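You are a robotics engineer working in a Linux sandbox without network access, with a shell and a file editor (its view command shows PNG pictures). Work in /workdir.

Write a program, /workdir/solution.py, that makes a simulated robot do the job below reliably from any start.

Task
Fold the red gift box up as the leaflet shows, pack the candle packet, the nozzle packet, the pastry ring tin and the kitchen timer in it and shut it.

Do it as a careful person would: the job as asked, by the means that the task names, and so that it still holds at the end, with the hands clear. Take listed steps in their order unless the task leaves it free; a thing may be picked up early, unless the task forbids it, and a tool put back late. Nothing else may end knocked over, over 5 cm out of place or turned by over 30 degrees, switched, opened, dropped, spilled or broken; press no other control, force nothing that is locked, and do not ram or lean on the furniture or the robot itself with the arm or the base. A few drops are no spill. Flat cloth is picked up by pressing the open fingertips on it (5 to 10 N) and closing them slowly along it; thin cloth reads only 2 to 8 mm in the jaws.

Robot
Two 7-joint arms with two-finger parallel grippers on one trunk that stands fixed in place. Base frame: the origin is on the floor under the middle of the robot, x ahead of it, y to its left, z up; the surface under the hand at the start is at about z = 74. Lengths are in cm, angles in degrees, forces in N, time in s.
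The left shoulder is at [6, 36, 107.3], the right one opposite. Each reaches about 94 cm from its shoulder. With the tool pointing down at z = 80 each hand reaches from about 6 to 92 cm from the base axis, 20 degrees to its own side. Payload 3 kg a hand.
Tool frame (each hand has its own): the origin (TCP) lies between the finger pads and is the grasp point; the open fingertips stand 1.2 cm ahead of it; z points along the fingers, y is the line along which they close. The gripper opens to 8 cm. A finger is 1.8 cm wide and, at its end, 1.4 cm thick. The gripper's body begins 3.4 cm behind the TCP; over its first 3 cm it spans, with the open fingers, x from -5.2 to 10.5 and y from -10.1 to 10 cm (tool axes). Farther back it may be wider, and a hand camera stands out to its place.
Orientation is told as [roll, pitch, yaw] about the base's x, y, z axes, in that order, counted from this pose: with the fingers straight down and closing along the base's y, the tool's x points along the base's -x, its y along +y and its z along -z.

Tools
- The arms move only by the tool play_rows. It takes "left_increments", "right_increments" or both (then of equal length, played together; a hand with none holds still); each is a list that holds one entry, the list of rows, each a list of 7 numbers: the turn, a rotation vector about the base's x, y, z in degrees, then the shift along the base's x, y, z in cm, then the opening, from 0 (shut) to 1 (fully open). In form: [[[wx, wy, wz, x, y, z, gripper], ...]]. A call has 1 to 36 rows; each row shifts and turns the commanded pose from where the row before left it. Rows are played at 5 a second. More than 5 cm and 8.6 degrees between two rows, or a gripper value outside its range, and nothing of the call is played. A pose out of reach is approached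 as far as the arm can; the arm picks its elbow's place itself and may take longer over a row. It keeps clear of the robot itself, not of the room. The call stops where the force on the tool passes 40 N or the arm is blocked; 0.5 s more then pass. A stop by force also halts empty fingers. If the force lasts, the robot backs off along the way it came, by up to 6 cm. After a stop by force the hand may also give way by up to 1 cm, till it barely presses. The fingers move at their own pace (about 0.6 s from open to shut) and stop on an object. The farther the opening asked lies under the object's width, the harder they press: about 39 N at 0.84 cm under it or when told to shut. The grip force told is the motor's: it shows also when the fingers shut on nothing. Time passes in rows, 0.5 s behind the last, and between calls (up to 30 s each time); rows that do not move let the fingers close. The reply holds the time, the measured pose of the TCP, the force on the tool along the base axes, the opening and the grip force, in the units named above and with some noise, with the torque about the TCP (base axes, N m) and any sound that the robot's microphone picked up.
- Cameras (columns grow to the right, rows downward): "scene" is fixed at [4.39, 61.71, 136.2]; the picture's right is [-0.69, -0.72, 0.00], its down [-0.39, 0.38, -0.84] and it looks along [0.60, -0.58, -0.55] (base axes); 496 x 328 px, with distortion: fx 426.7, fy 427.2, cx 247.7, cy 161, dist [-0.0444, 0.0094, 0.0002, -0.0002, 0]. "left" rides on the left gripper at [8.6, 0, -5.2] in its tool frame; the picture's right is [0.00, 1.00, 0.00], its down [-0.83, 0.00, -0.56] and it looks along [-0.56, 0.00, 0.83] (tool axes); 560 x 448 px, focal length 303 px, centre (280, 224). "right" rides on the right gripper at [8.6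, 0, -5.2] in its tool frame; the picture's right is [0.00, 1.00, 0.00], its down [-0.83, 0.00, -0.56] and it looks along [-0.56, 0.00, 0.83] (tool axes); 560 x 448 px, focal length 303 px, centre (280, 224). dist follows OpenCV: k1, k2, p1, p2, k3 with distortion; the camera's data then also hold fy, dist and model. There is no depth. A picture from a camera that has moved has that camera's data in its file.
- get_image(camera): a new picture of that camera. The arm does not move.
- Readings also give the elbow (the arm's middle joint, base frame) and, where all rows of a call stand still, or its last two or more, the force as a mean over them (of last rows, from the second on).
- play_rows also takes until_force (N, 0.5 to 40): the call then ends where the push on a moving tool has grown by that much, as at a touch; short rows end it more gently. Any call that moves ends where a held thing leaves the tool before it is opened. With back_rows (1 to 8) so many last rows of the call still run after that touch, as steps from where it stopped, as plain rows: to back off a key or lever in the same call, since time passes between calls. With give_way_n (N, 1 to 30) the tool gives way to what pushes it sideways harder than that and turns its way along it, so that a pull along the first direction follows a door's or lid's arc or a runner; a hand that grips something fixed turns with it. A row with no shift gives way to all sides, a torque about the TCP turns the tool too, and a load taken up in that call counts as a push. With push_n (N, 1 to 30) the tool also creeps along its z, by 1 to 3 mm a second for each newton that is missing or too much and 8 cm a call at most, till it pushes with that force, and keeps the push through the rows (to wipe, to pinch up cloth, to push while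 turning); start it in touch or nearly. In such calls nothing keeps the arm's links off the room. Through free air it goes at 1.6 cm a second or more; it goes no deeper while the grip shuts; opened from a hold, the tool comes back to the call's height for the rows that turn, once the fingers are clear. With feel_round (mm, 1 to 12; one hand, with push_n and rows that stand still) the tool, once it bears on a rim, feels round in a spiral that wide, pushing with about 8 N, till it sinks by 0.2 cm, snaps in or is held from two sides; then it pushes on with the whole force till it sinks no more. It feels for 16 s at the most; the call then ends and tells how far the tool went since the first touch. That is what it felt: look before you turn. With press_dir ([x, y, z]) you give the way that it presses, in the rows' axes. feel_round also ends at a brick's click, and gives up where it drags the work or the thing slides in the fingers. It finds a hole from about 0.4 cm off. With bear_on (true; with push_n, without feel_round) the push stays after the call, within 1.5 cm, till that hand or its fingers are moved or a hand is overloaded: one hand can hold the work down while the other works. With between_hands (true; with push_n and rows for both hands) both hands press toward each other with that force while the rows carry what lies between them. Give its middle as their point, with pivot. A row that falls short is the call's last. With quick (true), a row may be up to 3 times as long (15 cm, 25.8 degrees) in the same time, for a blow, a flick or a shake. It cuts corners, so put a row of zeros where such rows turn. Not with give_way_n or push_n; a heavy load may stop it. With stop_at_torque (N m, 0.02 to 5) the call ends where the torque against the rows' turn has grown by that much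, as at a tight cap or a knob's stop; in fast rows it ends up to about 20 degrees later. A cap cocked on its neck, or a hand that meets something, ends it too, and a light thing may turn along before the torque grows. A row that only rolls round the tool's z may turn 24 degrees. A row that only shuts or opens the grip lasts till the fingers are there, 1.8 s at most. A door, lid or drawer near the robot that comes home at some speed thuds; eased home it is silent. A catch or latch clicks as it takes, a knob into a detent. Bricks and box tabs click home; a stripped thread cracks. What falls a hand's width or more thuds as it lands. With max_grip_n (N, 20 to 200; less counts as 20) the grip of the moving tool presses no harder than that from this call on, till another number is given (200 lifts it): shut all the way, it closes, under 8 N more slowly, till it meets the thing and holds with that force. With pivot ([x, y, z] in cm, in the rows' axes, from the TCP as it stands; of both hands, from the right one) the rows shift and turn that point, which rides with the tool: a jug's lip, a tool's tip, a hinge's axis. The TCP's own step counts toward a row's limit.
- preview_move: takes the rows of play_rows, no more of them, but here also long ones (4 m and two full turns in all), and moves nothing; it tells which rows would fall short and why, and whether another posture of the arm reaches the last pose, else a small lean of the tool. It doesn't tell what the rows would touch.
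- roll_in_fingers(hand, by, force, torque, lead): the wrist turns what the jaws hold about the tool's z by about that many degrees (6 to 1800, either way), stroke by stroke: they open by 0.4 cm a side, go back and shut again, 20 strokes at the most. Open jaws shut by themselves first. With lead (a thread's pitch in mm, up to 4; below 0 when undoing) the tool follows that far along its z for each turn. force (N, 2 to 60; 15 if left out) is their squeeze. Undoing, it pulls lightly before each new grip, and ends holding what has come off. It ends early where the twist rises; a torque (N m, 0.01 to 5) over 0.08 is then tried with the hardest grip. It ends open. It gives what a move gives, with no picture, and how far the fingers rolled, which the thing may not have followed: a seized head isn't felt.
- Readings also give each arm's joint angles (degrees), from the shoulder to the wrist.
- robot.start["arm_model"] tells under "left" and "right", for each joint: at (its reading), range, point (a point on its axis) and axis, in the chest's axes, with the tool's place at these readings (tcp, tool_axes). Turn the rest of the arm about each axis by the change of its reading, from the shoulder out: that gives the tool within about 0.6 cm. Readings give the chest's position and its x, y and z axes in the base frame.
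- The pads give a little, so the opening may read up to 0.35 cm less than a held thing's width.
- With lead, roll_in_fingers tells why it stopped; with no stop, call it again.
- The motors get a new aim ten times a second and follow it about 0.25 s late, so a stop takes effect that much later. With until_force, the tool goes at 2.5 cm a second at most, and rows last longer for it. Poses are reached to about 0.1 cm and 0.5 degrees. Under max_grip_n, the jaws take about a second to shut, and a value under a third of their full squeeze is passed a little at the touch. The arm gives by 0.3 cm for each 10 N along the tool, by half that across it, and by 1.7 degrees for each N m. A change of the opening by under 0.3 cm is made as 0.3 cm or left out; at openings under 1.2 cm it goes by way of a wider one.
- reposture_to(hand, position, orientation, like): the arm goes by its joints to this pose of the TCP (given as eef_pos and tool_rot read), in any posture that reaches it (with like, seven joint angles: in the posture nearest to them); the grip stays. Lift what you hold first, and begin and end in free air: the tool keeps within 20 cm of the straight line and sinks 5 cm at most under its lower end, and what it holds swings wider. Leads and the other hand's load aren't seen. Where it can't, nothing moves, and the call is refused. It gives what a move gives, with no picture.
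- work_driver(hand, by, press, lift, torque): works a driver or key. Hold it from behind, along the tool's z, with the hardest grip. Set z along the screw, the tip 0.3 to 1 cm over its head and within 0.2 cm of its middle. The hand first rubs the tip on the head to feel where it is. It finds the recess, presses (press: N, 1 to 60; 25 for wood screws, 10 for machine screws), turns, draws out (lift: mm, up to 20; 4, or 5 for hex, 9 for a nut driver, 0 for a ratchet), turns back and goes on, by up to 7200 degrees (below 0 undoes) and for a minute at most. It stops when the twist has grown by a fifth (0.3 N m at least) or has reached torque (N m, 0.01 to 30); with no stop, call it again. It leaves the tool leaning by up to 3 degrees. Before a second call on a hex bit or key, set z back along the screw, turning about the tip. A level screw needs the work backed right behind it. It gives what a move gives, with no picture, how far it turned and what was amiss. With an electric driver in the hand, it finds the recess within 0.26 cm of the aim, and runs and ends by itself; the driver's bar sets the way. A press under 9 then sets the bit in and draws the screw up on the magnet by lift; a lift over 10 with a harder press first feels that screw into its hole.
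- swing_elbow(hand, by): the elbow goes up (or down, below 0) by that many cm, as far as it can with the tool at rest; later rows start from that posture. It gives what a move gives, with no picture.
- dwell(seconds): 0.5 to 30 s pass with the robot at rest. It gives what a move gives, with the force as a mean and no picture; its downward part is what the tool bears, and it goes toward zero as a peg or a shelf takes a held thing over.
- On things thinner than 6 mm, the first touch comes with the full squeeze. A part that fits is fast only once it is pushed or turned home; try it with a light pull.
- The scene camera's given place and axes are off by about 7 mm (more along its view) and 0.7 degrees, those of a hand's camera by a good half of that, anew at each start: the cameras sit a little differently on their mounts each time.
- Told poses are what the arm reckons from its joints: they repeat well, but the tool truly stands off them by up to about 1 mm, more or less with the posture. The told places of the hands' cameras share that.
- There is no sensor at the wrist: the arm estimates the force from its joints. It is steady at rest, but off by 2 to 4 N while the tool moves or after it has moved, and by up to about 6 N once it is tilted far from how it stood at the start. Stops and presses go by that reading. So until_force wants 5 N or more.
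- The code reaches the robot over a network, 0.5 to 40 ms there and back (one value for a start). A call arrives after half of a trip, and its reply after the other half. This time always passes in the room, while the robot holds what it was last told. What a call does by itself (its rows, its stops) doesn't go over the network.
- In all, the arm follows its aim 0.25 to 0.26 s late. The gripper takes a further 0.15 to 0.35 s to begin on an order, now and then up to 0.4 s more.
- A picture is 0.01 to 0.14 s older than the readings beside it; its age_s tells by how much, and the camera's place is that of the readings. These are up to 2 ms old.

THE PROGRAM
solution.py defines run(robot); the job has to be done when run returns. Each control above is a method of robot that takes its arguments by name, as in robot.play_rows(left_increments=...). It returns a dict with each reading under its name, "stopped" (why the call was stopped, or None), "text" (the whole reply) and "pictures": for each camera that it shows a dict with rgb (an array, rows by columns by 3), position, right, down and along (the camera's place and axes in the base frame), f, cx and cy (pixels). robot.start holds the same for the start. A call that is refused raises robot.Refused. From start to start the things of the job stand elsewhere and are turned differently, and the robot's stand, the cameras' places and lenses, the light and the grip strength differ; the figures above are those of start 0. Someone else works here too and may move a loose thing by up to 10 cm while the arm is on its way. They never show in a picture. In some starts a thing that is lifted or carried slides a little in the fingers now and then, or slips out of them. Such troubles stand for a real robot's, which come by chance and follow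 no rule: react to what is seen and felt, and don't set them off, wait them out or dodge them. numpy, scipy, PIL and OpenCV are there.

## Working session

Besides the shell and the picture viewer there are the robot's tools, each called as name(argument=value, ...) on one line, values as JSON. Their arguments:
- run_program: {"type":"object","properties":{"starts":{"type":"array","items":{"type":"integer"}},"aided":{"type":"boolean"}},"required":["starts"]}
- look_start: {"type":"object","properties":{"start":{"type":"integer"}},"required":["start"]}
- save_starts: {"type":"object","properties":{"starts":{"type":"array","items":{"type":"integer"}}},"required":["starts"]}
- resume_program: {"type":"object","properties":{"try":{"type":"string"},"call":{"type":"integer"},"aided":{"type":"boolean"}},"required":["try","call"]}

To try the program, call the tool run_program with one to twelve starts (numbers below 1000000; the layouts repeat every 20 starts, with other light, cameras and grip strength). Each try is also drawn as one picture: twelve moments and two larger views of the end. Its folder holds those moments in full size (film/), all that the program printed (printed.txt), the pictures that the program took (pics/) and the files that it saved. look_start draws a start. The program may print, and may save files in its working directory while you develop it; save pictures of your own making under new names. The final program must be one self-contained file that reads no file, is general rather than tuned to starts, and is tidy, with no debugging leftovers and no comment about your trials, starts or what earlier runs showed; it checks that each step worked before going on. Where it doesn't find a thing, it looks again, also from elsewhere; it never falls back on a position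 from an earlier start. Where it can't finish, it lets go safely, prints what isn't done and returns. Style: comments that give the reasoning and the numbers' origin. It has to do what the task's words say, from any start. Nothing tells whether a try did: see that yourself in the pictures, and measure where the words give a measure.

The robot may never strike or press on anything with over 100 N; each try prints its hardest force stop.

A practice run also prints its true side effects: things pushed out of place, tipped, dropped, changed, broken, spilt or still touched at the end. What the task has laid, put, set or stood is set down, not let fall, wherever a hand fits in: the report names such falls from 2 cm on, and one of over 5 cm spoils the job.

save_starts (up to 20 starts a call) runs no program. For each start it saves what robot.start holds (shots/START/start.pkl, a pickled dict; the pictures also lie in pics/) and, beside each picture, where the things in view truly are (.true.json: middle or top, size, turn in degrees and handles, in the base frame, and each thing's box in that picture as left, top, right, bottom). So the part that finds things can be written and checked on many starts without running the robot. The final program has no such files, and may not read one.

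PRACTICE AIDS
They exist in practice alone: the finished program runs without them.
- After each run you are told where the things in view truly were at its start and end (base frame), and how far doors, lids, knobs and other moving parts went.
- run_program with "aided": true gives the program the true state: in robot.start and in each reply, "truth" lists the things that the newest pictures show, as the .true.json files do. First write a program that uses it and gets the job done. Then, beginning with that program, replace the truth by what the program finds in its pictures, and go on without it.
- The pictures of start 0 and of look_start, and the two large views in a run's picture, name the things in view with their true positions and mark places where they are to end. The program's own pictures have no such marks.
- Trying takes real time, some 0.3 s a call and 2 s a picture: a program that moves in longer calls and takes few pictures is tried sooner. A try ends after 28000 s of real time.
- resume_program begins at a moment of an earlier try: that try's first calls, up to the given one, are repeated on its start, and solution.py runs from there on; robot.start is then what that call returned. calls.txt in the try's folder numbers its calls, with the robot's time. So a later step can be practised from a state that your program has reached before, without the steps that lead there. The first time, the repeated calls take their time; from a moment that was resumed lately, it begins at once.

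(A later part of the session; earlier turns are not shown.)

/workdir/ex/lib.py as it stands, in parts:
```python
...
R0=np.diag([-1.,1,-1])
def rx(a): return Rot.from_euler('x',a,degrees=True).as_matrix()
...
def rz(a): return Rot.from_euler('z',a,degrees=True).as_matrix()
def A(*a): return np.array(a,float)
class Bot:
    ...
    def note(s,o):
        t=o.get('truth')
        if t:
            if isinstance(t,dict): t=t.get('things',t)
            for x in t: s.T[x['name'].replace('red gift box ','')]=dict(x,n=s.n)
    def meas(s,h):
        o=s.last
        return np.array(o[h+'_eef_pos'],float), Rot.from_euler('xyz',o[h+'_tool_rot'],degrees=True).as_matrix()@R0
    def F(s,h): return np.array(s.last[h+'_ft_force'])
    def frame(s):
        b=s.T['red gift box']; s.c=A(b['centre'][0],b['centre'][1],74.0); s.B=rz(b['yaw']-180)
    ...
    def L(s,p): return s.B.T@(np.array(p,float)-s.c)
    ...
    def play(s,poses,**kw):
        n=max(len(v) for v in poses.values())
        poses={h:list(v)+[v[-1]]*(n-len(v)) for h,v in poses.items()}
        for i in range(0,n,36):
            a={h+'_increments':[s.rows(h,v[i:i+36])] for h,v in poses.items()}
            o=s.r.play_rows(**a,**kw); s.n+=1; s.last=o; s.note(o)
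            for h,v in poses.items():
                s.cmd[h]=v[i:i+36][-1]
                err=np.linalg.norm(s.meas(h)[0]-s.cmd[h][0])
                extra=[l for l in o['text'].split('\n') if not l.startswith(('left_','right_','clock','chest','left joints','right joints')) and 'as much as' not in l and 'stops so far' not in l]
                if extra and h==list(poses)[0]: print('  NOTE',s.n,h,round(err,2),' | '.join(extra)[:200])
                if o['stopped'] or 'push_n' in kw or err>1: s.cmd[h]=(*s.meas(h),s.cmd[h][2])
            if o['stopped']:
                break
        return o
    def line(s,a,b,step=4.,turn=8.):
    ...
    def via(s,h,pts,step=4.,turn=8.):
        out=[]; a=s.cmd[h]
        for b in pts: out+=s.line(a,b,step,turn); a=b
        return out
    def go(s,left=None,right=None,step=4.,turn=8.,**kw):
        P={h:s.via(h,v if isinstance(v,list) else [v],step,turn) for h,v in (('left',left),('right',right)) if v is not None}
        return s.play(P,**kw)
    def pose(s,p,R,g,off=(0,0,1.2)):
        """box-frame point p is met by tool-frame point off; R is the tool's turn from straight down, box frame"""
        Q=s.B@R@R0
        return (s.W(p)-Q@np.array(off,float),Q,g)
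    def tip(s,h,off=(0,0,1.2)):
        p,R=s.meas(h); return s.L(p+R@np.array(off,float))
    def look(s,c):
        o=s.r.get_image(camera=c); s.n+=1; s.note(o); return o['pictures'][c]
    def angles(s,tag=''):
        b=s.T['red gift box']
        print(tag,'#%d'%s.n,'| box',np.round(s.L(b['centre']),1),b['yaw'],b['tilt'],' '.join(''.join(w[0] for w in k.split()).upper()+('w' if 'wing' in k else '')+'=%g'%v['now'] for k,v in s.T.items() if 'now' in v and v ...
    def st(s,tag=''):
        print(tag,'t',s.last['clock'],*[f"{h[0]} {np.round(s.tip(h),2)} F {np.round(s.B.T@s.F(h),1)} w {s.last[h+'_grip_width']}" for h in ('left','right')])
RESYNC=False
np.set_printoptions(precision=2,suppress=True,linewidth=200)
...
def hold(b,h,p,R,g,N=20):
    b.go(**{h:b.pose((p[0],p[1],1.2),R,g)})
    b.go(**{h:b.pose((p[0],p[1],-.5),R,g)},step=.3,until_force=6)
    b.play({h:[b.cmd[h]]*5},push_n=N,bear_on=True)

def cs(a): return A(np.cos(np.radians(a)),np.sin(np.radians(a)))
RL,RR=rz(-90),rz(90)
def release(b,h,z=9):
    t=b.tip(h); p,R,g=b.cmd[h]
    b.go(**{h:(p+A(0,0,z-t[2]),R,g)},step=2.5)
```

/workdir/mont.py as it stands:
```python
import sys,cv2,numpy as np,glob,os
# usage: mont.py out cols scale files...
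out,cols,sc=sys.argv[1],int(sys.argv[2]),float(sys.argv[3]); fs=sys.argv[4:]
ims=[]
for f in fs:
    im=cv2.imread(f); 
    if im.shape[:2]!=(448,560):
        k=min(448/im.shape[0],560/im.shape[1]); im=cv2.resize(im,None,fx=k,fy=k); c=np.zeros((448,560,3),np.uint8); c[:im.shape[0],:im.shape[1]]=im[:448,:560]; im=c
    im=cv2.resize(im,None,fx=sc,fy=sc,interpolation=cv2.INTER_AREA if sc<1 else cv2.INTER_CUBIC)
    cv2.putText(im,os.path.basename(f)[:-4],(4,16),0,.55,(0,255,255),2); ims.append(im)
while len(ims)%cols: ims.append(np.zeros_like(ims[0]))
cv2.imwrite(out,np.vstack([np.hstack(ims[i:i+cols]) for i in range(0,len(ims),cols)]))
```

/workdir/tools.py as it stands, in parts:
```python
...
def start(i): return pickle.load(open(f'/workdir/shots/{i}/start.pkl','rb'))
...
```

```bash
cd /workdir
cat >> ex/lib.py <<'E'
def dwell(b,t):
    o=b.r.dwell(seconds=t); b.n+=1; b.last=o; b.note(o)
def yawof(R): return np.degrees(np.arctan2(R[1,1],R[0,1]))
def grab(b,h):
    p,R=b.meas(h); b.anchor=(h,b.L(p),yawof(R)-yawof(b.B))
def track(b):
    h,q,a=b.anchor; p,R=b.meas(h)
    b.B=rz(yawof(R)-a-90); c=p-b.B@q; b.c=A(c[0],c[1],74.)
E
cat > ex/s1.py <<'E'
HL=rx(-8)@RL; PR=rx(15)@RR; HR=rx(8)@RR
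def press(b,h,p,R,N=20):
    b.frame(); hold(b,h,p,R,1,N); b.frame(); grab(b,h)
def lift_side(b,s,v=-7.0,top=56):
    off=(.9,1.4*s,1.2); track(b)
    P=lambda r,z:b.pose((s*(7.65+r),v,z),PR,0,off)
    b.go(right=[P(5.7,7),P(5.6,.8)],step=3)
    b.go(right=P(5.6,-.3),step=.3,until_force=5)
    z=max(b.tip('right',off)[2],-.05)
    rows=b.via('right',[P(5.6,z),P(4.3,z)],step=.25)
    for a in list(range(2,20,2))+list(range(20,top+1,4)):
        r=np.interp(a,[25,50],[4.3,4.55]); rows.append(P(r*cs(a)[0],z+r*cs(a)[1]))
    b.play({'right':rows}); dwell(b,1.5); b.st('top z=%.2f'%z); b.angles('top')
    b.go(right=[P(3.9,2.9),P(5.5,2.6),P(5.5,8)],step=1); b.angles('rest')
def side2(b,s,over,a0=28,v=-1):
    off=(.9,1.4*s,1.2); track(b)
    P=lambda r,z:b.pose((s*(7.65+r),v,z),PR,0,off)
    def at(a):
        c,n=cs(a)
        if a<=85: return P(4.6*c+.15*n+.1,.15+4.9*n-.9)
        return P(4.0*c+.15*n,.15+4.0*n-.15*c)
    z0=4.9*cs(a0)[1]-.75
    b.go(right=[P(5.8,8),P(5.8,z0)],step=3)
    b.play({'right':b.via('right',[at(a0)],step=.5)+[at(a) for a in np.linspace(a0,over,22)]}); dwell(b,5); b.st('over'); b.angles('over %d'%over)
    b.play({'right':[at(a) for a in np.linspace(over,70,9)[1:]]+[P(2.8,6),P(2.8,8)]}); b.angles('rest')
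def ear(b,h,s,f,over,R,z=2.3,r=4.3):
    # closed fingers as a block 1.8 x 2.8; its nearest corner or face touches the ear
    Q=R@R0; ex,ey=Q[:2,0],Q[:2,1]; track(b)
    def P(a,zz=z,gap=0):
        c,n=cs(a); d=A(-s*n,f*c); nrm=A(s*c,f*n)
        reach=.9*abs(nrm@ex)+1.6*abs(nrm@ey)
        p=A(s*7.65,f*7.82)+r*d+(.15+reach+gap)*nrm
        return b.pose((p[0],p[1],zz),R,0)
    b.go(**{h:[P(0,8,1.2),P(0,z,1.2)]},step=3)
    b.play({h:[P(a) for a in np.linspace(0,over,20)]}); dwell(b,5); b.angles('ear over %d'%over)
    b.play({h:[P(a) for a in np.linspace(over,72,8)[1:]]+[P(72,5.5),P(72,8)]}); b.angles('ear rest')
def part1(b):
    b.go(left=b.pose((0,12,12),HL,1),right=b.pose((14,-12,12),PR,0))
    press(b,'left',(0,4.0),HL); b.st('held'); b.angles()
    lift_side(b,1); lift_side(b,-1)
    release(b,'left',7); b.go(left=b.pose((0,16.3,7),HL,1)); press(b,'left',(0,16.3),HL); b.angles('held2')
    side2(b,-1,150); side2(b,1,154)
    ear(b,'right',1,-1,150,RR); ear(b,'right',-1,-1,156,RR)
    b.go(right=b.pose((0,-18,8),HR,1)); press(b,'right',(0,-18),HR); release(b,'left',8)
    b.go(left=b.pose((0,16.3,8),RL,0))
    ear(b,'left',1,1,150,RL); ear(b,'left',-1,1,156,RL)
E
cat > ex/r1.py <<'E'
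def run(robot):
    b=Bot(robot); b.frame()
    b.go(left=b.pose((-8,14,30),rz(0),1),right=b.pose((-8,-16,30),rz(0),1)); b.look('left'); b.look('right')
    part1(b)
    release(b,'right',12); b.look('scene')
E
cat ex/lib.py ex/s1.py ex/r1.py > solution.py
```

```text
(no output)
```

run_program(starts=[16], aided=true)

```text
start 16: the program ran to its end; ended at 145 s after 54 calls; force stops 2, the hardest at 40 N; side effects: none; picture: runs/014_start16/film.png
truly, at the start (base frame, cm): red gift box middle [61.2, -16.7, 74.1], turned -179.0 degrees; candle packet middle [72.6, 13.1, 75.4], turned -178.0 degrees; red gift box inside top [61.2, -16.9, 74.3], turned -179.0 degrees; nozzle packet middle [58.6, 20.0, 75.4], turned -173.0 degrees; pastry ring tin middle [72.1, 20.9, 75.4], turned 94.0 degrees; kitchen timer middle [59.1, 12.2, 75.4], turned 94.0 degrees; red gift box back wall middle [61.3, -27.3, 74.1], turned to -0.0 degrees (shut 90.0, open 0.0); red gift box left back ear middle [71.4, -27.1, 74.1], turned to 0.0 degrees (shut 90.0, open 0.0); red gift box right back ear middle [51.3, -27.4, 74.1], turned to 0.0 degrees (shut 90.0, open 0.0); red gift box left side middle [71.3, -16.5, 74.1], turned to -0.0 degrees (shut 90.0, open 0.0); red gift box right side middle [51.1, -16.9, 74.1], turned to -0.0 degrees (shut 90.0, open 0.0); red gift box lid middle [61.5, -37.4, 74.1], turned to 0.0 degrees (shut 90.0, open 0.0); red gift box left lid wing middle [70.6, -37.6, 74.1], turned to 0.0 degrees (shut 90.0, open 0.0); red gift box right lid wing middle [52.4, -37.9, 74.1], turned to 0.0 degrees (shut 90.0, open 0.0); red gift box front wall middle [61.0, -6.1, 74.1], turned to -0.0 degrees (shut 90.0, open 0.0); red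 gift box leaflet middle [90.4, -26.7, 87.3], turned -86.0 degrees
truly, at the end (base frame, cm): red gift box middle [62.2, -17.0, 74.2], turned -179.0 degrees; candle packet middle [72.6, 13.1, 75.4], turned -178.0 degrees; red gift box inside top [62.2, -17.2, 74.3], turned -179.0 degrees; nozzle packet middle [58.6, 20.0, 75.4], turned -173.0 degrees; pastry ring tin middle [72.1, 20.9, 75.4], turned 94.0 degrees; kitchen timer middle [59.1, 12.2, 75.4], turned 94.0 degrees; red gift box front wall middle [62.1, -6.4, 74.2], turned to -0.0 degrees (shut 90.0, open 0.0); red gift box wall top middle [62.1, -3.6, 74.1], turned to -0.0 degrees (shut 90.0, open 0.0); red gift box right front ear middle [52.0, -6.4, 74.2], turned to 0.0 degrees (shut 90.0, open 0.0); red gift box inner wall middle [62.0, -0.9, 74.2], turned to 0.0 degrees (shut 90.0, open 0.0); red gift box lid middle [62.5, -37.7, 74.1], turned to 0.0 degrees (shut 90.0, open 0.0); red gift box back wall middle [62.4, -27.6, 74.2], turned to -0.0 degrees (shut 90.0, open 0.0); red gift box right side middle [52.1, -17.2, 74.2], turned to 0.0 degrees (shut 90.0, open 0.0); red gift box right lid wing middle [53.5, -38.2, 74.2], turned to 0.0 degrees (shut 90.0, open 0.0); red gift box left lid wing middle [71.6, -37.9, 74.2], turned to 0.0 degrees (shut 90.0, open 0.0); red gift box left front ear middle [72.2, -6.1, 74.2], turned to -0.0 degrees (shut 90.0, open 0.0)
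truly, parts that move: red gift box back wall turns from 90 (shut) to 0 (open) degrees: -0 at the start, -0 to -0 on the way, -0 at the end; red gift box left back ear turns from 90 (shut) to 0 (open) degrees: 0 at the start, 0 to 0 on the way, 0 at the end; red gift box right back ear turns from 90 (shut) to 0 (open) degrees: 0 at the start, 0 to 0 on the way, 0 at the end; red gift box left side turns from 90 (shut) to 0 (open) degrees: -0 at the start, -0 to -0 on the way, 0 at the end; red gift box right side turns from 90 (shut) to 0 (open) degrees: -0 at the start, -0 to -0 on the way, 0 at the end; red gift box lid turns from 90 (shut) to 0 (open) degrees: 0 at the start, 0 to 0 on the way, 0 at the end; red gift box left lid wing turns from 90 (shut) to 0 (open) degrees: 0 at the start, 0 to 0 on the way, 0 at the end; red gift box right lid wing turns from 90 (shut) to 0 (open) degrees: 0 at the start, 0 to 0 on the way, 0 at the end
held t 9.7 l [0.03 3.98 0.43] F [-3.8  6.1 20.2] w 8.0 r [ 13.89 -11.95  12.08] F [ 0.9  0.6 -0.7] w 0.0
 #7 | box [0.  0.  0.1] -179.0 0 
  NOTE 8 right 3.97 stopped in row 6 (right hand): the force on the tool passed its limit at 40 N (the readings are from after the stop); the commanded pose is now the measured one
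top z=4.41 t 20.2 l [0.05 3.98 0.48] F [1.5 0.8 0.7] w 8.0 r [11.53 -6.12  8.37] F [-0.  -0.9 -0.9] w 0.0
top #11 | box [0.  0.  0.2] -179.0 0 
rest #12 | box [0.  0.  0.2] -179.0 0 
top z=0.05 t 35.9 l [0.03 3.98 0.48] F [ 0.5 -0.5  0.7] w 8.0 r [-11.65  -6.23   4.07] F [-1.4 -0.1 -0.3] w 0.0
top #16 | box [ 0.6 -0.   0.2] -179.0 0 
rest #17 | box [ 0.6 -0.1  0.2] -179.0 0 
held2 #22 | box [0.  0.  0.2] -179.0 0 
over t 57.7 l [-0.08 16.15  0.45] F [-4.   3.8 18.9] w 8.0 r [-5.66 -0.11  2.52] F [-0.3  0.   0.1] w 0.0
over 150 #25 | box [0.  0.  0.2] -179.0 0 
rest #26 | box [0.  0.  0.2] -179.0 0 
  NOTE 27 right 3.56 stopped in row 12 (right hand): the force on the tool passed its limit at 40 N (the readings are from after the stop); the commanded pose is now the measured one
over t 75.3 l [-0.08 16.15  0.49] F [-0.9  0.1  0.8] w 8.0 r [ 5.44 -0.14  2.32] F [ 0.6 -0.3  0.7] w 0.0
over 154 #29 | box [0.  0.  0.2] -179.0 0 
rest #30 | box [-0.  -0.1  0.2] -179.0 0 
ear over 150 #33 | box [-0.  -0.1  0.2] -179.0 0 
ear rest #34 | box [-0.  -0.1  0.2] -179.0 0 
ear over 156 #37 | box [ 0.1 -0.1  0.2] -179.0 0 
ear rest #38 | box [ 0.1 -0.1  0.2] -179.0 0 
ear over 150 #47 | box [-0.   0.   0.2] -179.0 0 
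ear rest #48 | box [-0.   0.   0.2] -179.0 0 
ear over 156 #51 | box [ 0.1 -0.   0.2] -179.0 0 
ear rest #52 | box [ 0.1 -0.   0.2] -179.0 0
```

```bash
cd /workdir && python3 - <<'E'
s=open('ex/lib.py').read()
s=s.replace("""            if o['stopped']:
                break""","""            if o['stopped']:
                if 'until_force' not in kw and ABORT: s.st('STOP'); s.angles(); raise SystemExit
                break""").replace("RESYNC=False","ABORT=True")
s+='''
def drag(b,h,c,yaw):
    hh,q,a=b.anchor; p,R,g=b.cmd[h]
    D=rz(yaw)@b.B.T; goal=A(c[0],c[1],74)+rz(yaw)@q; goal[2]=p[2]
    b.go(**{h:(goal,D@R,g)},step=1,turn=3,push_n=8)
    b.play({h:[b.cmd[h]]*5},push_n=20,bear_on=True); track(b); b.angles('dragged')
'''
open('ex/lib.py','w').write(s)
s=open('ex/s1.py').read()
s=s.replace("def part1(b):","def part1(b,c):").replace("press(b,'left',(0,4.0),HL); b.st('held'); b.angles()","press(b,'left',(0,4.0),HL,8); drag(b,'left',c,0); b.st('held')")
s=s.replace("right=b.pose((14,-12,12),PR,0))\n    press","right=b.pose((8,-16,14),PR,0))\n    press")
open('ex/s1.py','w').write(s)
s=open('ex/r1.py').read().replace("part1(b)","part1(b,(54,-21))")
open('ex/r1.py','w').write(s)
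E
cat ex/lib.py ex/s1.py ex/r1.py > solution.py
```

```text
(no output)
```

run_program(starts=[9], aided=true)

```text
start 9: the program ran to its end; ended at 45 s after 22 calls; force stops 1, the hardest at 46 N; side effects: gift inner is still touched; picture: runs/015_start9/film.png
truly, at the start (base frame, cm): red gift box middle [51.3, -20.3, 74.1], turned 175.0 degrees; candle packet middle [52.9, 28.6, 75.4], turned -85.0 degrees; red gift box inside top [51.3, -20.5, 74.3], turned 175.0 degrees; nozzle packet middle [46.8, 14.3, 75.4], turned -80.0 degrees; pastry ring tin middle [45.2, 27.7, 75.4], turned -173.0 degrees; kitchen timer middle [54.5, 15.2, 75.4], turned -173.0 degrees; white goods tray middle [50.0, 21.2, 74.6], turned -173.0 degrees; red gift box right side middle [41.2, -19.4, 74.1], turned to -0.0 degrees (shut 90.0, open 0.0); red gift box back wall middle [50.4, -30.9, 74.1], turned to -0.0 degrees (shut 90.0, open 0.0); red gift box left side middle [61.4, -21.2, 74.1], turned to -0.0 degrees (shut 90.0, open 0.0); red gift box front wall middle [52.2, -9.7, 74.1], turned to -0.0 degrees (shut 90.0, open 0.0); red gift box right back ear middle [40.3, -30.0, 74.1], turned to 0.0 degrees (shut 90.0, open 0.0); red gift box wall top middle [52.5, -6.9, 74.1], turned to -0.0 degrees (shut 90.0, open 0.0); red gift box right front ear middle [42.2, -8.7, 74.1], turned to -0.0 degrees (shut 90.0, open 0.0); red gift box left back ear middle [60.5, -31.7, 74.1], turned to 0.0 degrees (shut 90.0, open 0.0); red gift box left front ear middle [62.3, -10.5, 74.1], turned to -0.0 degrees (shut 90.0, open 0.0)
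truly, at the end (base frame, cm): red gift box middle [52.4, -20.8, 74.2], turned 175.0 degrees; candle packet middle [52.9, 28.6, 75.4], turned -85.0 degrees; red gift box inside top [52.4, -20.9, 74.3], turned 175.0 degrees; nozzle packet middle [46.8, 14.3, 75.4], turned -80.0 degrees; pastry ring tin middle [45.2, 27.7, 75.4], turned -173.0 degrees; kitchen timer middle [54.5, 15.2, 75.4], turned -173.0 degrees; red gift box inner wall middle [53.9, -4.7, 74.1], turned to 0.1 degrees (shut 90.0, open 0.0); red gift box wall top middle [53.7, -7.4, 74.1], turned to -0.1 degrees (shut 90.0, open 0.0); red gift box front wall middle [53.4, -10.2, 74.1], turned to -0.0 degrees (shut 90.0, open 0.0); red gift box right back ear middle [41.4, -30.4, 74.2], turned to 0.0 degrees (shut 90.0, open 0.0); red gift box right front ear middle [43.4, -9.1, 74.2], turned to 0.0 degrees (shut 90.0, open 0.0); red gift box left front ear middle [63.5, -11.0, 74.2], turned to 0.0 degrees (shut 90.0, open 0.0); red gift box right side middle [42.4, -19.8, 74.2], turned to 0.0 degrees (shut 90.0, open 0.0); red gift box back wall middle [51.5, -31.3, 74.2], turned to -0.0 degrees (shut 90.0, open 0.0); red gift box right lid wing middle [41.5, -40.9, 74.2], turned to 0.0 degrees (shut 90.0, open 0.0); red gift box left side middle [62.5, -21.7, 74.2], turned to 0.0 degrees (shut 90.0, open 0.0)
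truly, parts that move: red gift box right side turns from 90 (shut) to 0 (open) degrees: -0 at the start, -0 to -0 on the way, 0 at the end; red gift box back wall turns from 90 (shut) to 0 (open) degrees: -0 at the start, -0 to -0 on the way, -0 at the end; red gift box left side turns from 90 (shut) to 0 (open) degrees: -0 at the start, -0 to -0 on the way, 0 at the end; red gift box front wall turns from 90 (shut) to 0 (open) degrees: -0 at the start, -0 to -0 on the way, -0 at the end; red gift box right back ear turns from 90 (shut) to 0 (open) degrees: 0 at the start, 0 to 0 on the way, 0 at the end; red gift box wall top turns from 90 (shut) to 0 (open) degrees: -0 at the start, -0.1 to -0 on the way, -0.1 at the end; red gift box right front ear turns from 90 (shut) to 0 (open) degrees: -0 at the start, -0 to -0 on the way, 0 at the end; red gift box left back ear turns from 90 (shut) to 0 (open) degrees: 0 at the start, 0 to 0 on the way, 0 at the end
dragged #9 | box [-1.6  0.4  0.1] 175.0 0 
held t 12.2 l [0.03 3.96 0.39] F [-5.2  5.  21.1] w 7.99 r [  3.85 -15.72  14.01] F [ 1.3 -0.2  0.8] w 0.0
top z=0.08 t 23.9 l [0.05 3.93 0.39] F [-3.2  3.6 20.4] w 7.99 r [11.59 -6.14  4.04] F [-0.1 -0.1  0.3] w 0.0
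top #13 | box [-1.6  0.4  0.1] 175.0 0 
rest #14 | box [-1.6  0.4  0.1] 175.0 0 
  NOTE 17 right 0.11 the right forearm leant on something, up to 13 N
top z=0.35 t 38.4 l [0.08 3.93 0.4 ] F [-2.6  3.  18.4] w 7.99 r [-11.49  -6.12   4.35] F [-0.1 -1.  -1. ] w 0.0
top #18 | box [-1.6  0.4  0.1] 175.0 0 
rest #19 | box [-1.6  0.4  0.1] 175.0 0 
  NOTE 22 left 0.77 stopped in row 2 (left hand): the force on the tool passed its limit at 46 N (the readings are from after the stop); the commanded pose is now the measured one
STOP t 44.7 l [-0.07 16.35  0.43] F [-1.1 -2.1  1.7] w 7.99 r [-12.2   -7.58   8.15] F [-0.7 -1.3  0.2] w 0.0
 #22 | box [0.  0.  0.2] 175.0 0
```

```bash
cd /workdir && cat > ex/e9.py <<'E'
def run(robot):
    b=Bot(robot); b.frame()
    print(robot.start['text'][:1500])
    b.look('scene'); b.look('left')
E
cat ex/lib.py ex/e9.py > solution.py; ls runs/015_start9/film; python3 mont.py v/a.png 2 1.3 runs/012_start9/film/03_32s.png runs/015_start9/film/09*.png
```

```text
00_0s.png
01_5s.png
02_5s.png
03_11s.png
04_16s.png
05_22s.png
06_22s.png
07_30s.png
08_36s.png
09_42s.png
10_42s.png
11_45s.png
```

resume_program(try="015_start9", call=17, aided=true)

```text
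start 9: the program ran to its end; ended at 36 s after 2 calls; force stops 0; side effects: gift is still touched; picture: runs/016_start9/film.png
truly, at the start (base frame, cm): red gift box middle [51.3, -20.3, 74.1], turned 175.0 degrees; candle packet middle [52.9, 28.6, 75.4], turned -85.0 degrees; red gift box inside top [51.3, -20.5, 74.3], turned 175.0 degrees; nozzle packet middle [46.8, 14.3, 75.4], turned -80.0 degrees; pastry ring tin middle [45.2, 27.7, 75.4], turned -173.0 degrees; kitchen timer middle [54.5, 15.2, 75.4], turned -173.0 degrees; white goods tray middle [50.0, 21.2, 74.6], turned -173.0 degrees; red gift box right side middle [41.2, -19.4, 74.1], turned to -0.0 degrees (shut 90.0, open 0.0); red gift box back wall middle [50.4, -30.9, 74.1], turned to -0.0 degrees (shut 90.0, open 0.0); red gift box left side middle [61.4, -21.2, 74.1], turned to -0.0 degrees (shut 90.0, open 0.0); red gift box front wall middle [52.2, -9.7, 74.1], turned to -0.0 degrees (shut 90.0, open 0.0); red gift box right back ear middle [40.3, -30.0, 74.1], turned to 0.0 degrees (shut 90.0, open 0.0); red gift box wall top middle [52.5, -6.9, 74.1], turned to -0.0 degrees (shut 90.0, open 0.0); red gift box right front ear middle [42.2, -8.7, 74.1], turned to -0.0 degrees (shut 90.0, open 0.0); red gift box left back ear middle [60.5, -31.7, 74.1], turned to 0.0 degrees (shut 90.0, open 0.0); red gift box left front ear middle [62.3, -10.5, 74.1], turned to -0.0 degrees (shut 90.0, open 0.0)
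truly, at the end (base frame, cm): red gift box middle [52.5, -20.8, 74.1], turned 175.0 degrees; candle packet middle [52.9, 28.6, 75.4], turned -85.0 degrees; red gift box inside top [52.4, -21.0, 74.3], turned 175.0 degrees; nozzle packet middle [46.8, 14.3, 75.4], turned -80.0 degrees; pastry ring tin middle [45.2, 27.7, 75.4], turned -173.0 degrees; red gift box right back ear middle [41.4, -30.4, 74.2], turned to 0.0 degrees (shut 90.0, open 0.0); red gift box front wall middle [53.4, -10.2, 74.2], turned to 0.0 degrees (shut 90.0, open 0.0); red gift box right side middle [42.4, -19.9, 74.1], turned to -0.0 degrees (shut 90.0, open 0.0); red gift box left side middle [62.5, -21.7, 74.2], turned to 0.0 degrees (shut 90.0, open 0.0); red gift box wall top middle [53.7, -7.4, 74.2], turned to -0.0 degrees (shut 90.0, open 0.0); red gift box back wall middle [51.5, -31.4, 74.2], turned to 0.0 degrees (shut 90.0, open 0.0); red gift box left front ear middle [63.5, -11.0, 74.2], turned to 0.0 degrees (shut 90.0, open 0.0); red gift box inner wall middle [53.9, -4.7, 74.2], turned to -0.0 degrees (shut 90.0, open 0.0); red gift box right front ear middle [43.4, -9.2, 74.2], turned to 0.0 degrees (shut 90.0, open 0.0); red gift box right lid wing middle [41.5, -40.9, 74.2], turned to 0.0 degrees (shut 90.0, open 0.0); red gift box lid middle [50.6, -41.4, 74.2], turned to -0.0 degrees (shut 90.0, open 0.0)
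truly, parts that move: red gift box right side turns from 90 (shut) to 0 (open) degrees: -0 at the start, -0 to -0 on the way, -0 at the end; red gift box back wall turns from 90 (shut) to 0 (open) degrees: -0 at the start, -0 to -0 on the way, 0 at the end; red gift box left side turns from 90 (shut) to 0 (open) degrees: -0 at the start, -0 to -0 on the way, 0 at the end; red gift box front wall turns from 90 (shut) to 0 (open) degrees: -0 at the start, -0 to -0 on the way, 0 at the end; red gift box right back ear turns from 90 (shut) to 0 (open) degrees: 0 at the start, 0 to 0 on the way, 0 at the end; red gift box wall top turns from 90 (shut) to 0 (open) degrees: -0 at the start, -0 to -0 on the way, -0 at the end; red gift box right front ear turns from 90 (shut) to 0 (open) degrees: -0 at the start, -0 to -0 on the way, 0 at the end; red gift box left back ear turns from 90 (shut) to 0 (open) degrees: 0 at the start, 0 to 0 on the way, 0 at the end
clock: 36.4
left_eef_pos: [54.13, -17.08, 75.59]
left_tool_rot: [0.0, -7.8, -90.3]
left_ft_force: [-2.4, 3.0, 18.3]
left_still pressing with: 20
left_torque: [0.31, 0.27, 0.03]
left_grip_width: 7.99
left_gripper_force: 0.1
left_joint angles: [29.0, 55.8, 21.1, 87.1, -20.0, 35.4, -33.8]
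left_elbow: [31.19, 18.6, 118.71]
right_eef_pos: [42.52, -27.58, 79.49]
right_tool_rot: [-0.1, -15.0, 90.1]
right_ft_force: [-0.4, -1.2, -0.8]
right_torque: [0.13, 0.13, 0.19]
right_grip_width: 0.0
right_gripper_force: 17.0
right_joint angles: [21.2, 11.9, -4.7, 155.0, 61.2, 17.5, -132.9]
right_elbow: [19.8, -31.41, 136.49]
right joints allow a turn about the tool's z of: [250.0, -80.0]
the right forearm leant on something, up to 13 N
chest position: [-0.04, 0.03, 107.3]
chest axes: [[1.0, 0.0, 0.0004], [0.0, 1.0, -0.0002], [-0.0004, 0.0002, 1.0]]
```

View /workdir/v/a.png

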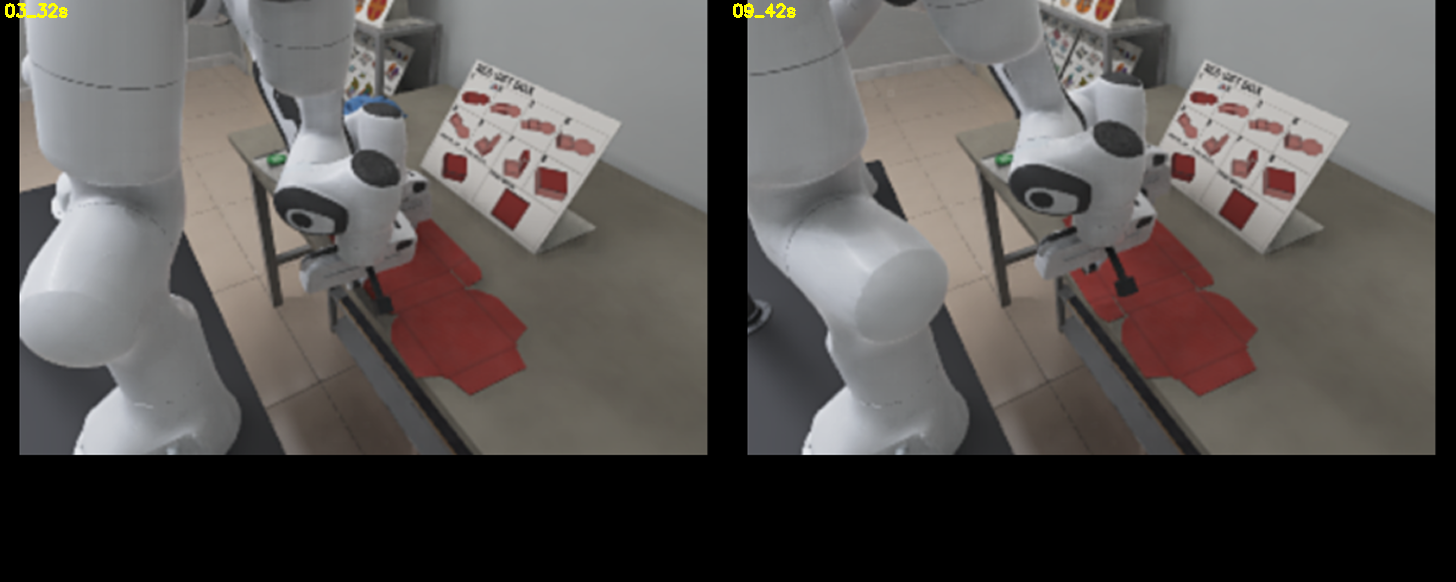

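```bash
cd /workdir && cat > ex/e9.py <<'E'
def run(robot):
    b=Bot(robot); b.B=np.eye(3); b.c=A(0,0,74)
    for y in (-28,-42):
      for R in (PR,RR):
        b.go(right=b.pose((52,y,4),R,0))
        for x in range(48,29,-3):
            b.go(right=b.pose((x,y,4),R,0)); print(y,x,b.last['right_joint angles'],b.last['right_elbow'],b.F('right'))
E
cat ex/lib.py ex/s1.py ex/e9.py > solution.py
```

```text
(no output)
```

run_program(starts=[9], aided=true)

```text
start 9: the program ran to its end; ended at 29 s after 32 calls; force stops 0; side effects: none; picture: runs/017_start9/film.png
truly, at the start (base frame, cm): red gift box middle [51.3, -20.3, 74.1], turned 175.0 degrees; candle packet middle [52.9, 28.6, 75.4], turned -85.0 degrees; red gift box inside top [51.3, -20.5, 74.3], turned 175.0 degrees; nozzle packet middle [46.8, 14.3, 75.4], turned -80.0 degrees; pastry ring tin middle [45.2, 27.7, 75.4], turned -173.0 degrees; kitchen timer middle [54.5, 15.2, 75.4], turned -173.0 degrees; white goods tray middle [50.0, 21.2, 74.6], turned -173.0 degrees; red gift box right side middle [41.2, -19.4, 74.1], turned to -0.0 degrees (shut 90.0, open 0.0); red gift box back wall middle [50.4, -30.9, 74.1], turned to -0.0 degrees (shut 90.0, open 0.0); red gift box left side middle [61.4, -21.2, 74.1], turned to -0.0 degrees (shut 90.0, open 0.0); red gift box front wall middle [52.2, -9.7, 74.1], turned to -0.0 degrees (shut 90.0, open 0.0); red gift box right back ear middle [40.3, -30.0, 74.1], turned to 0.0 degrees (shut 90.0, open 0.0); red gift box wall top middle [52.5, -6.9, 74.1], turned to -0.0 degrees (shut 90.0, open 0.0); red gift box right front ear middle [42.2, -8.7, 74.1], turned to -0.0 degrees (shut 90.0, open 0.0); red gift box left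 back ear middle [60.5, -31.7, 74.1], turned to 0.0 degrees (shut 90.0, open 0.0); red gift box left front ear middle [62.3, -10.5, 74.1], turned to -0.0 degrees (shut 90.0, open 0.0)
truly, at the end (base frame, cm): red gift box middle [51.3, -20.3, 74.1], turned 175.0 degrees; candle packet middle [52.9, 28.6, 75.4], turned -85.0 degrees; red gift box inside top [51.3, -20.5, 74.3], turned 175.0 degrees; nozzle packet middle [46.8, 14.3, 75.4], turned -80.0 degrees; pastry ring tin middle [45.2, 27.7, 75.4], turned -173.0 degrees; kitchen timer middle [54.5, 15.2, 75.4], turned -173.0 degrees; red gift box right lid wing middle [40.4, -40.5, 74.1], turned to 0.0 degrees (shut 90.0, open 0.0); red gift box right back ear middle [40.3, -30.0, 74.1], turned to 0.0 degrees (shut 90.0, open 0.0); red gift box lid middle [49.5, -40.9, 74.1], turned to 0.0 degrees (shut 90.0, open 0.0); red gift box lid flap middle [48.7, -50.5, 74.1], turned to 0.0 degrees (shut 90.0, open 0.0); red gift box back wall middle [50.4, -30.9, 74.1], turned to -0.0 degrees (shut 90.0, open 0.0); white goods tray middle [50.0, 21.2, 74.6], turned -173.0 degrees; red gift box right side middle [41.2, -19.4, 74.1], turned to -0.0 degrees (shut 90.0, open 0.0); red gift box left lid wing middle [58.6, -42.0, 74.1], turned to 0.0 degrees (shut 90.0, open 0.0); red gift box left back ear middle [60.5, -31.7, 74.1], turned to 0.0 degrees (shut 90.0, open 0.0); red gift box inner wall middle [52.7, -4.2, 74.1], turned to 0.0 degrees (shut 90.0, open 0.0)
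truly, parts that move: red gift box right side turns from 90 (shut) to 0 (open) degrees: -0 at the start, -0 to -0 on the way, -0 at the end; red gift box back wall turns from 90 (shut) to 0 (open) degrees: -0 at the start, -0 to -0 on the way, -0 at the end; red gift box left side turns from 90 (shut) to 0 (open) degrees: -0 at the start, -0 to -0 on the way, -0 at the end; red gift box front wall turns from 90 (shut) to 0 (open) degrees: -0 at the start, -0 to -0 on the way, -0 at the end; red gift box right back ear turns from 90 (shut) to 0 (open) degrees: 0 at the start, 0 to 0 on the way, 0 at the end; red gift box wall top turns from 90 (shut) to 0 (open) degrees: -0 at the start, -0 to -0 on the way, -0 at the end; red gift box right front ear turns from 90 (shut) to 0 (open) degrees: -0 at the start, -0 to -0 on the way, -0 at the end; red gift box left back ear turns from 90 (shut) to 0 (open) degrees: 0 at the start, 0 to 0 on the way, 0 at the end
, 135.19] [ 0.8 -1.8  1.2]
-28 45 [-2.8, 14.6, 15.1, 152.7, 47.7, 14.7, -124.5] [21.8, -34.6, 135.91] [ 2.2 -0.1 -0.6]
-28 42 [-4.4, 12.4, 18.7, 156.8, 54.3, 13.0, -129.3] [20.6, -34.5, 136.51] [ 0.6 -0.4 -0.8]
-28 39 [-5.6, 10.1, 22.3, 160.7, 62.2, 11.8, -134.8] [19.29, -34.2, 137.09] [ 0.8 -0.4  0.5]
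-28 36 [-6.1, 7.8, 25.6, 164.2, 71.4, 11.3, -141.3] [17.98, -33.7, 137.6] [ 0.9 -0.9  0.9]
-28 33 [-5.6, 5.8, 28.1, 167.2, 81.0, 11.1, -147.9] [16.78, -33.21, 137.99] [ 0.6 -0.6  0.7]
-28 30 [-4.3, 3.5, 30.2, 170.4, 90.7, 11.6, -154.1] [15.29, -32.5, 138.4] [ 0.8 -1.3  0.7]
-28 48 [22.3, 16.8, -9.3, 149.6, 10.9, 13.9, -87.1] [22.21, -30.79, 135.19] [-1.1 -0.3  0. ]
-28 45 [23.0, 14.1, -9.0, 154.9, 10.7, 11.3, -86.1] [20.92, -31.11, 136.02] [ 0.3 -0.9  1. ]
-28 42 [23.6, 11.4, -8.6, 160.1, 10.6, 8.7, -85.1] [19.51, -31.4, 136.71] [-0.2  0.2  1.2]
-28 39 [24.4, 9.0, -7.9, 165.1, 10.7, 6.2, -83.8] [18.3, -31.7, 137.21] [0.  0.2 0.8]
-28 36 [24.9, 6.5, -6.9, 170.0, 11.1, 3.6, -82.8] [17.11, -32.0, 137.79] [ 0.  -1.  -0.2]
-28 33 [36.6, 4.9, -11.2, 173.5, 29.3, 1.9, -93.6] [15.59, -30.9, 138.12] [-0.6 -0.1  0.7]
-28 30 [63.1, 5.3, -26.0, 173.7, 64.6, 2.7, -117.2] [13.9, -28.39, 138.09] [0.5 0.2 1. ]
-42 48 [31.4, 22.6, -37.9, 143.7, 58.9, 33.9, -148.6] [24.11, -30.9, 134.01] [-0.1 -0.8 -0.4]
-42 45 [31.5, 19.2, -38.0, 148.6, 59.4, 31.4, -150.5] [22.71, -31.7, 135.0] [0.1 0.  0.5]
-42 42 [31.5, 15.7, -38.1, 153.6, 60.1, 28.7, -152.6] [21.3, -32.61, 136.0] [0.  0.  0.9]
-42 39 [34.0, 13.0, -40.8, 158.2, 61.7, 26.8, -155.3] [19.9, -33.1, 136.71] [ 1.6 -0.6  1.2]
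-42 36 [33.7, 9.4, -41.0, 162.9, 62.4, 24.0, -157.3] [18.4, -34.19, 137.5] [ 1.  -1.   0.1]
-42 33 [33.2, 5.8, -41.2, 167.7, 62.9, 21.1, -159.4] [16.8, -35.4, 138.1] [ 1.   0.  -1.2]
-42 30 [32.4, 2.5, -41.6, 172.1, 63.7, 18.5, -162.0] [15.31, -36.61, 138.63] [0.2 0.3 0.8]
-42 48 [42.6, 24.1, -41.8, 146.9, 48.1, 21.3, -132.5] [23.38, -27.5, 133.6] [ 0.  -0.3 -0.1]
-42 45 [44.8, 21.1, -43.1, 152.0, 49.9, 18.6, -134.4] [22.0, -27.99, 134.59] [-1.4 -0.9 -0.5]
-42 42 [44.9, 17.6, -42.6, 157.1, 50.7, 15.2, -135.8] [20.8, -29.1, 135.6] [-0.6  0.2  1.5]
-42 39 [44.8, 14.0, -42.1, 162.1, 51.6, 11.8, -137.2] [19.48, -30.3, 136.5] [ 0.5 -0.2 -0.4]
-42 36 [43.8, 10.9, -40.5, 166.6, 53.7, 8.6, -139.4] [18.48, -31.51, 137.1] [-1.1 -0.2 -0.7]
-42 33 [41.8, 7.7, -37.6, 171.0, 57.6, 5.4, -142.8] [17.29, -32.61, 137.68] [0.1 0.6 0.3]
-42 30 [44.1, 5.9, -37.8, 174.0, 68.8, 3.7, -152.1] [16.48, -32.9, 138.09] [ 0.  -0.3 -0.2]
```

```bash
cd /workdir && grep -c NOTE runs/017_start9/printed.txt; head -3 runs/017_start9/printed.txt; python3 mont.py v/a.png 2 1.3 runs/016_start9/pics/*_scene.png runs/016_start9/film/11*.png; ls runs/016_start9/pics; python3 -c "
import cv2
im=cv2.imread('runs/016_start9/film.png'); print(im.shape); cv2.imwrite('v/a.png',im[600:,:])"
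```

```text
0
-28 48 [-1.2, 17.0, 12.0, 148.1, 42.6, 16.6, -120.8] [23.02, -34.59, 135.19] [ 0.8 -1.8  1.2]
-28 45 [-2.8, 14.6, 15.1, 152.7, 47.7, 14.7, -124.5] [21.8, -34.6, 135.91] [ 2.2 -0.1 -0.6]
-28 42 [-4.4, 12.4, 18.7, 156.8, 54.3, 13.0, -129.3] [20.6, -34.5, 136.51] [ 0.6 -0.4 -0.8]
025_scene.json
025_scene.png
026_left.json
026_left.png
(1000, 1280, 3)
```

View /workdir/v/a.png

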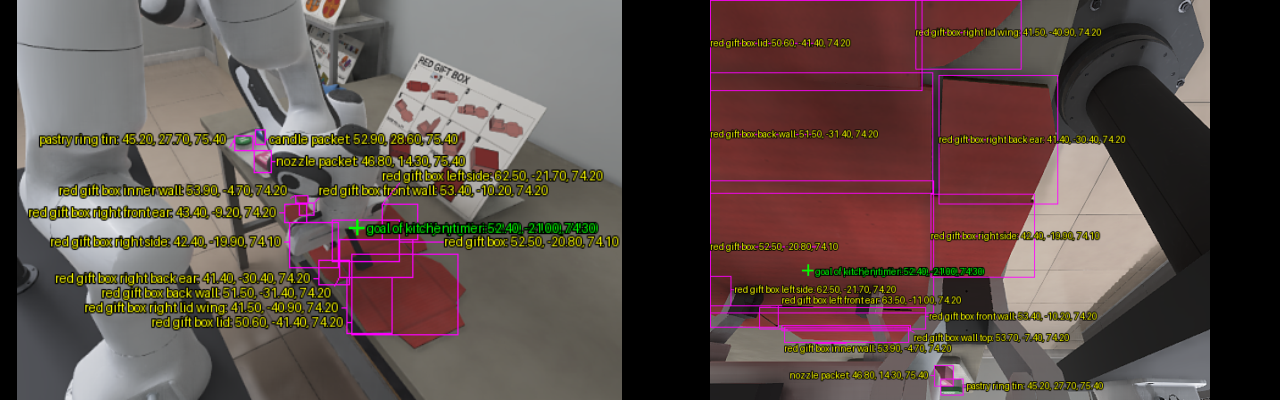

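```bash
cd /workdir && cat > ex/e9.py <<'E'
def run(robot):
    b=Bot(robot); b.B=np.eye(3); b.c=A(54,-21,74)
    b.go(right=b.pose((0,-20,8),PR,0)); b.go(left=b.pose((0,4,2),HL,1))
    off=(.9,-1.4,1.2)
    P=lambda r,z:b.pose((-(7.65+r),-7,z),PR,0,off)
    b.go(right=P(5.6,8)); b.go(right=P(5.6,2)); print('air')
    for a in range(0,60,8): b.go(right=P(4.3*cs(a)[0],2+4.3*cs(a)[1])); print(a,b.last['right_joint angles'],b.F('right'),b.F('left'))
    print('on card'); b.go(right=P(2,2)); b.go(right=P(2,-.3),step=.3,until_force=5); b.st()
    z=b.tip('right',off)[2]
    for r in (1.5,1,.5): b.go(right=P(r,z),step=.25); b.st()
    b.go(right=P(.5,5)); b.go(left=b.pose((0,24,12),HL,1)); print('left away')
    b.go(right=P(2,2)); b.go(right=P(2,-.3),step=.3,until_force=5); b.st()
    z=b.tip('right',off)[2]
    for r in (1.5,1,.5): b.go(right=P(r,z),step=.25); b.st()
    b.go(right=P(.5,5))
E
cat ex/lib.py ex/s1.py ex/e9.py > solution.py
```

```text
(no output)
```

run_program(starts=[9], aided=true)

```text
start 9: the program ran to its end; ended at 31 s after 25 calls; force stops 0; side effects: none; picture: runs/018_start9/film.png
truly, at the start (base frame, cm): red gift box middle [51.3, -20.3, 74.1], turned 175.0 degrees; candle packet middle [52.9, 28.6, 75.4], turned -85.0 degrees; red gift box inside top [51.3, -20.5, 74.3], turned 175.0 degrees; nozzle packet middle [46.8, 14.3, 75.4], turned -80.0 degrees; pastry ring tin middle [45.2, 27.7, 75.4], turned -173.0 degrees; kitchen timer middle [54.5, 15.2, 75.4], turned -173.0 degrees; white goods tray middle [50.0, 21.2, 74.6], turned -173.0 degrees; red gift box right side middle [41.2, -19.4, 74.1], turned to -0.0 degrees (shut 90.0, open 0.0); red gift box back wall middle [50.4, -30.9, 74.1], turned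 to -0.0 degrees (shut 90.0, open 0.0); red gift box left side middle [61.4, -21.2, 74.1], turned to -0.0 degrees (shut 90.0, open 0.0); red gift box front wall middle [52.2, -9.7, 74.1], turned to -0.0 degrees (shut 90.0, open 0.0); red gift box right back ear middle [40.3, -30.0, 74.1], turned to 0.0 degrees (shut 90.0, open 0.0); red gift box wall top middle [52.5, -6.9, 74.1], turned to -0.0 degrees (shut 90.0, open 0.0); red gift box right front ear middle [42.2, -8.7, 74.1], turned to -0.0 degrees (shut 90.0, open 0.0); red gift box left back ear middle [60.5, -31.7, 74.1], turned to 0.0 degrees (shut 90.0, open 0.0); red gift box left front ear middle [62.3, -10.5, 74.1], turned to -0.0 degrees (shut 90.0, open 0.0)
truly, at the end (base frame, cm): red gift box middle [51.5, -20.3, 74.2], turned 175.0 degrees; candle packet middle [52.9, 28.6, 75.4], turned -85.0 degrees; red gift box inside top [51.4, -20.5, 74.3], turned 175.0 degrees; nozzle packet middle [46.8, 14.3, 75.4], turned -80.0 degrees; pastry ring tin middle [45.2, 27.7, 75.4], turned -173.0 degrees; kitchen timer middle [54.5, 15.2, 75.4], turned -173.0 degrees; red gift box right back ear middle [40.5, -30.0, 74.2], turned to 0.0 degrees (shut 90.0, open 0.0); red gift box back wall middle [50.5, -30.9, 74.1], turned to -0.0 degrees (shut 90.0, open 0.0); red gift box right side middle [41.4, -19.4, 74.2], turned to 0.0 degrees (shut 90.0, open 0.0); red gift box inner wall middle [52.9, -4.2, 74.2], turned to -0.0 degrees (shut 90.0, open 0.0); red gift box right lid wing middle [40.6, -40.5, 74.2], turned to 0.0 degrees (shut 90.0, open 0.0); red gift box lid middle [49.7, -41.0, 74.1], turned to 0.0 degrees (shut 90.0, open 0.0); red gift box wall top middle [52.6, -7.0, 74.2], turned to -0.0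 degrees (shut 90.0, open 0.0); red gift box left back ear middle [60.6, -31.7, 74.2], turned to 0.0 degrees (shut 90.0, open 0.0); red gift box front wall middle [52.4, -9.7, 74.2], turned to 0.0 degrees (shut 90.0, open 0.0); red gift box left side middle [61.5, -21.2, 74.2], turned to 0.0 degrees (shut 90.0, open 0.0)
truly, parts that move: red gift box right side turns from 90 (shut) to 0 (open) degrees: -0 at the start, -0 to -0 on the way, 0 at the end; red gift box back wall turns from 90 (shut) to 0 (open) degrees: -0 at the start, -0 to -0 on the way, -0 at the end; red gift box left side turns from 90 (shut) to 0 (open) degrees: -0 at the start, -0 to -0 on the way, 0 at the end; red gift box front wall turns from 90 (shut) to 0 (open) degrees: -0 at the start, -0 to -0 on the way, 0 at the end; red gift box right back ear turns from 90 (shut) to 0 (open) degrees: 0 at the start, 0 to 0 on the way, 0 at the end; red gift box wall top turns from 90 (shut) to 0 (open) degrees: -0 at the start, -0 to -0 on the way, -0 at the end; red gift box right front ear turns from 90 (shut) to 0 (open) degrees: -0 at the start, -0 to -0 on the way, 0 at the end; red gift box left back ear turns from 90 (shut) to 0 (open) degrees: 0 at the start, 0 to 0 on the way, 0 at the end
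air
0 [4.6, 15.6, 13.4, 155.8, 66.7, 11.6, -138.4] [ 0.9 -2.   0.6] [ 1.7 -0.6  2.8]
8 [5.0, 14.2, 12.9, 156.5, 65.1, 12.1, -136.8] [-0.6 -0.9  1. ] [ 0.6 -0.9  2.5]
16 [5.5, 12.8, 12.0, 156.9, 62.6, 13.0, -134.3] [ 0.6 -0.7  1.2] [ 0.6 -0.9  2.4]
24 [5.8, 11.6, 11.3, 157.4, 60.3, 13.7, -132.2] [-0.7 -0.8  1. ] [ 0.7 -1.   2.4]
32 [6.2, 10.5, 10.5, 157.5, 57.9, 14.5, -130.1] [ 0.4 -1.2  0.9] [-0.2 -1.7  1.4]
40 [6.4, 9.5, 9.8, 157.6, 55.7, 15.3, -128.1] [-0.3 -1.1  0.5] [-0.2 -1.8  1.3]
48 [6.6, 9.0, 9.2, 157.3, 53.5, 16.0, -126.2] [-0.8 -1.3  0.2] [-0.6 -0.8  0.9]
56 [6.8, 8.7, 8.5, 156.9, 51.6, 16.7, -124.7] [ 0.4 -1.   0.1] [-0.6 -0.8  0.8]
on card
 t 18.0 l [0.02 4.02 1.96] F [ 0.9 -2.6  0.2] w 7.99 r [-11.08  -6.14   0.55] F [ 0.1 -1.1  0.8] w 0.0
 t 19.1 l [0.03 4.03 1.95] F [ 0.8 -2.6  0.2] w 7.99 r [-10.45  -6.14   0.56] F [ 0.2 -0.9  0.7] w 0.0
 t 20.1 l [0.04 4.03 1.94] F [ 0.8 -2.7  0.1] w 7.99 r [-9.93 -6.21  0.57] F [ 1.2 -0.4  0.6] w 0.0
 t 21.0 l [0.03 4.03 1.96] F [ 0.6 -2.5  0. ] w 7.99 r [-9.46 -6.11  0.57] F [-0.3 -1.  -0.3] w 0.0
left away
 t 27.1 l [ 0.04 23.9  11.99] F [ 0.4 -2.2  0.1] w 7.99 r [-11.04  -6.18   0.57] F [ 1.5 -0.6  1.9] w 0.0
 t 28.0 l [ 0.04 23.91 11.98] F [ 0.7 -2.7  0.6] w 7.99 r [-10.45  -6.05   0.59] F [-0.7 -0.7 -0.2] w 0.0
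 t 28.9 l [ 0.04 23.9  11.99] F [ 0.8 -2.6  0.6] w 7.99 r [-10.01  -6.09   0.57] F [0.1 0.2 0.7] w 0.0
 t 29.8 l [ 0.04 23.9  11.98] F [ 0.8 -2.8  0.6] w 7.99 r [-9.47 -6.07  0.58] F [-0.1  0.3  0.7] w 0.0
```

```bash
cd /workdir && cat > ex/e9.py <<'E'
def run(robot):
    b=Bot(robot); b.B=np.eye(3); b.c=A(54,-21,74)
    off=(.9,-1.4,1.2); z=b.tip('right',off)[2]
    P=lambda r,z:b.pose((-(7.65+r),-7,z),PR,0,off)
    def pr(t): print(t,b.last['right_joint angles'],b.last['right_elbow'],b.F('right'),b.last['right_torque'],b.F('left'),b.last['left_joint angles'])
    pr('start')
    for r in (5.3,4.8,4.3): b.go(right=P(r,z),step=.25); pr(r)
    for a in range(8,60,16): b.go(right=P(4.3*cs(a)[0],z+4.3*cs(a)[1]),step=.25); pr(a)
E
cat ex/lib.py ex/s1.py ex/e9.py > solution.py
```

```text
(no output)
```

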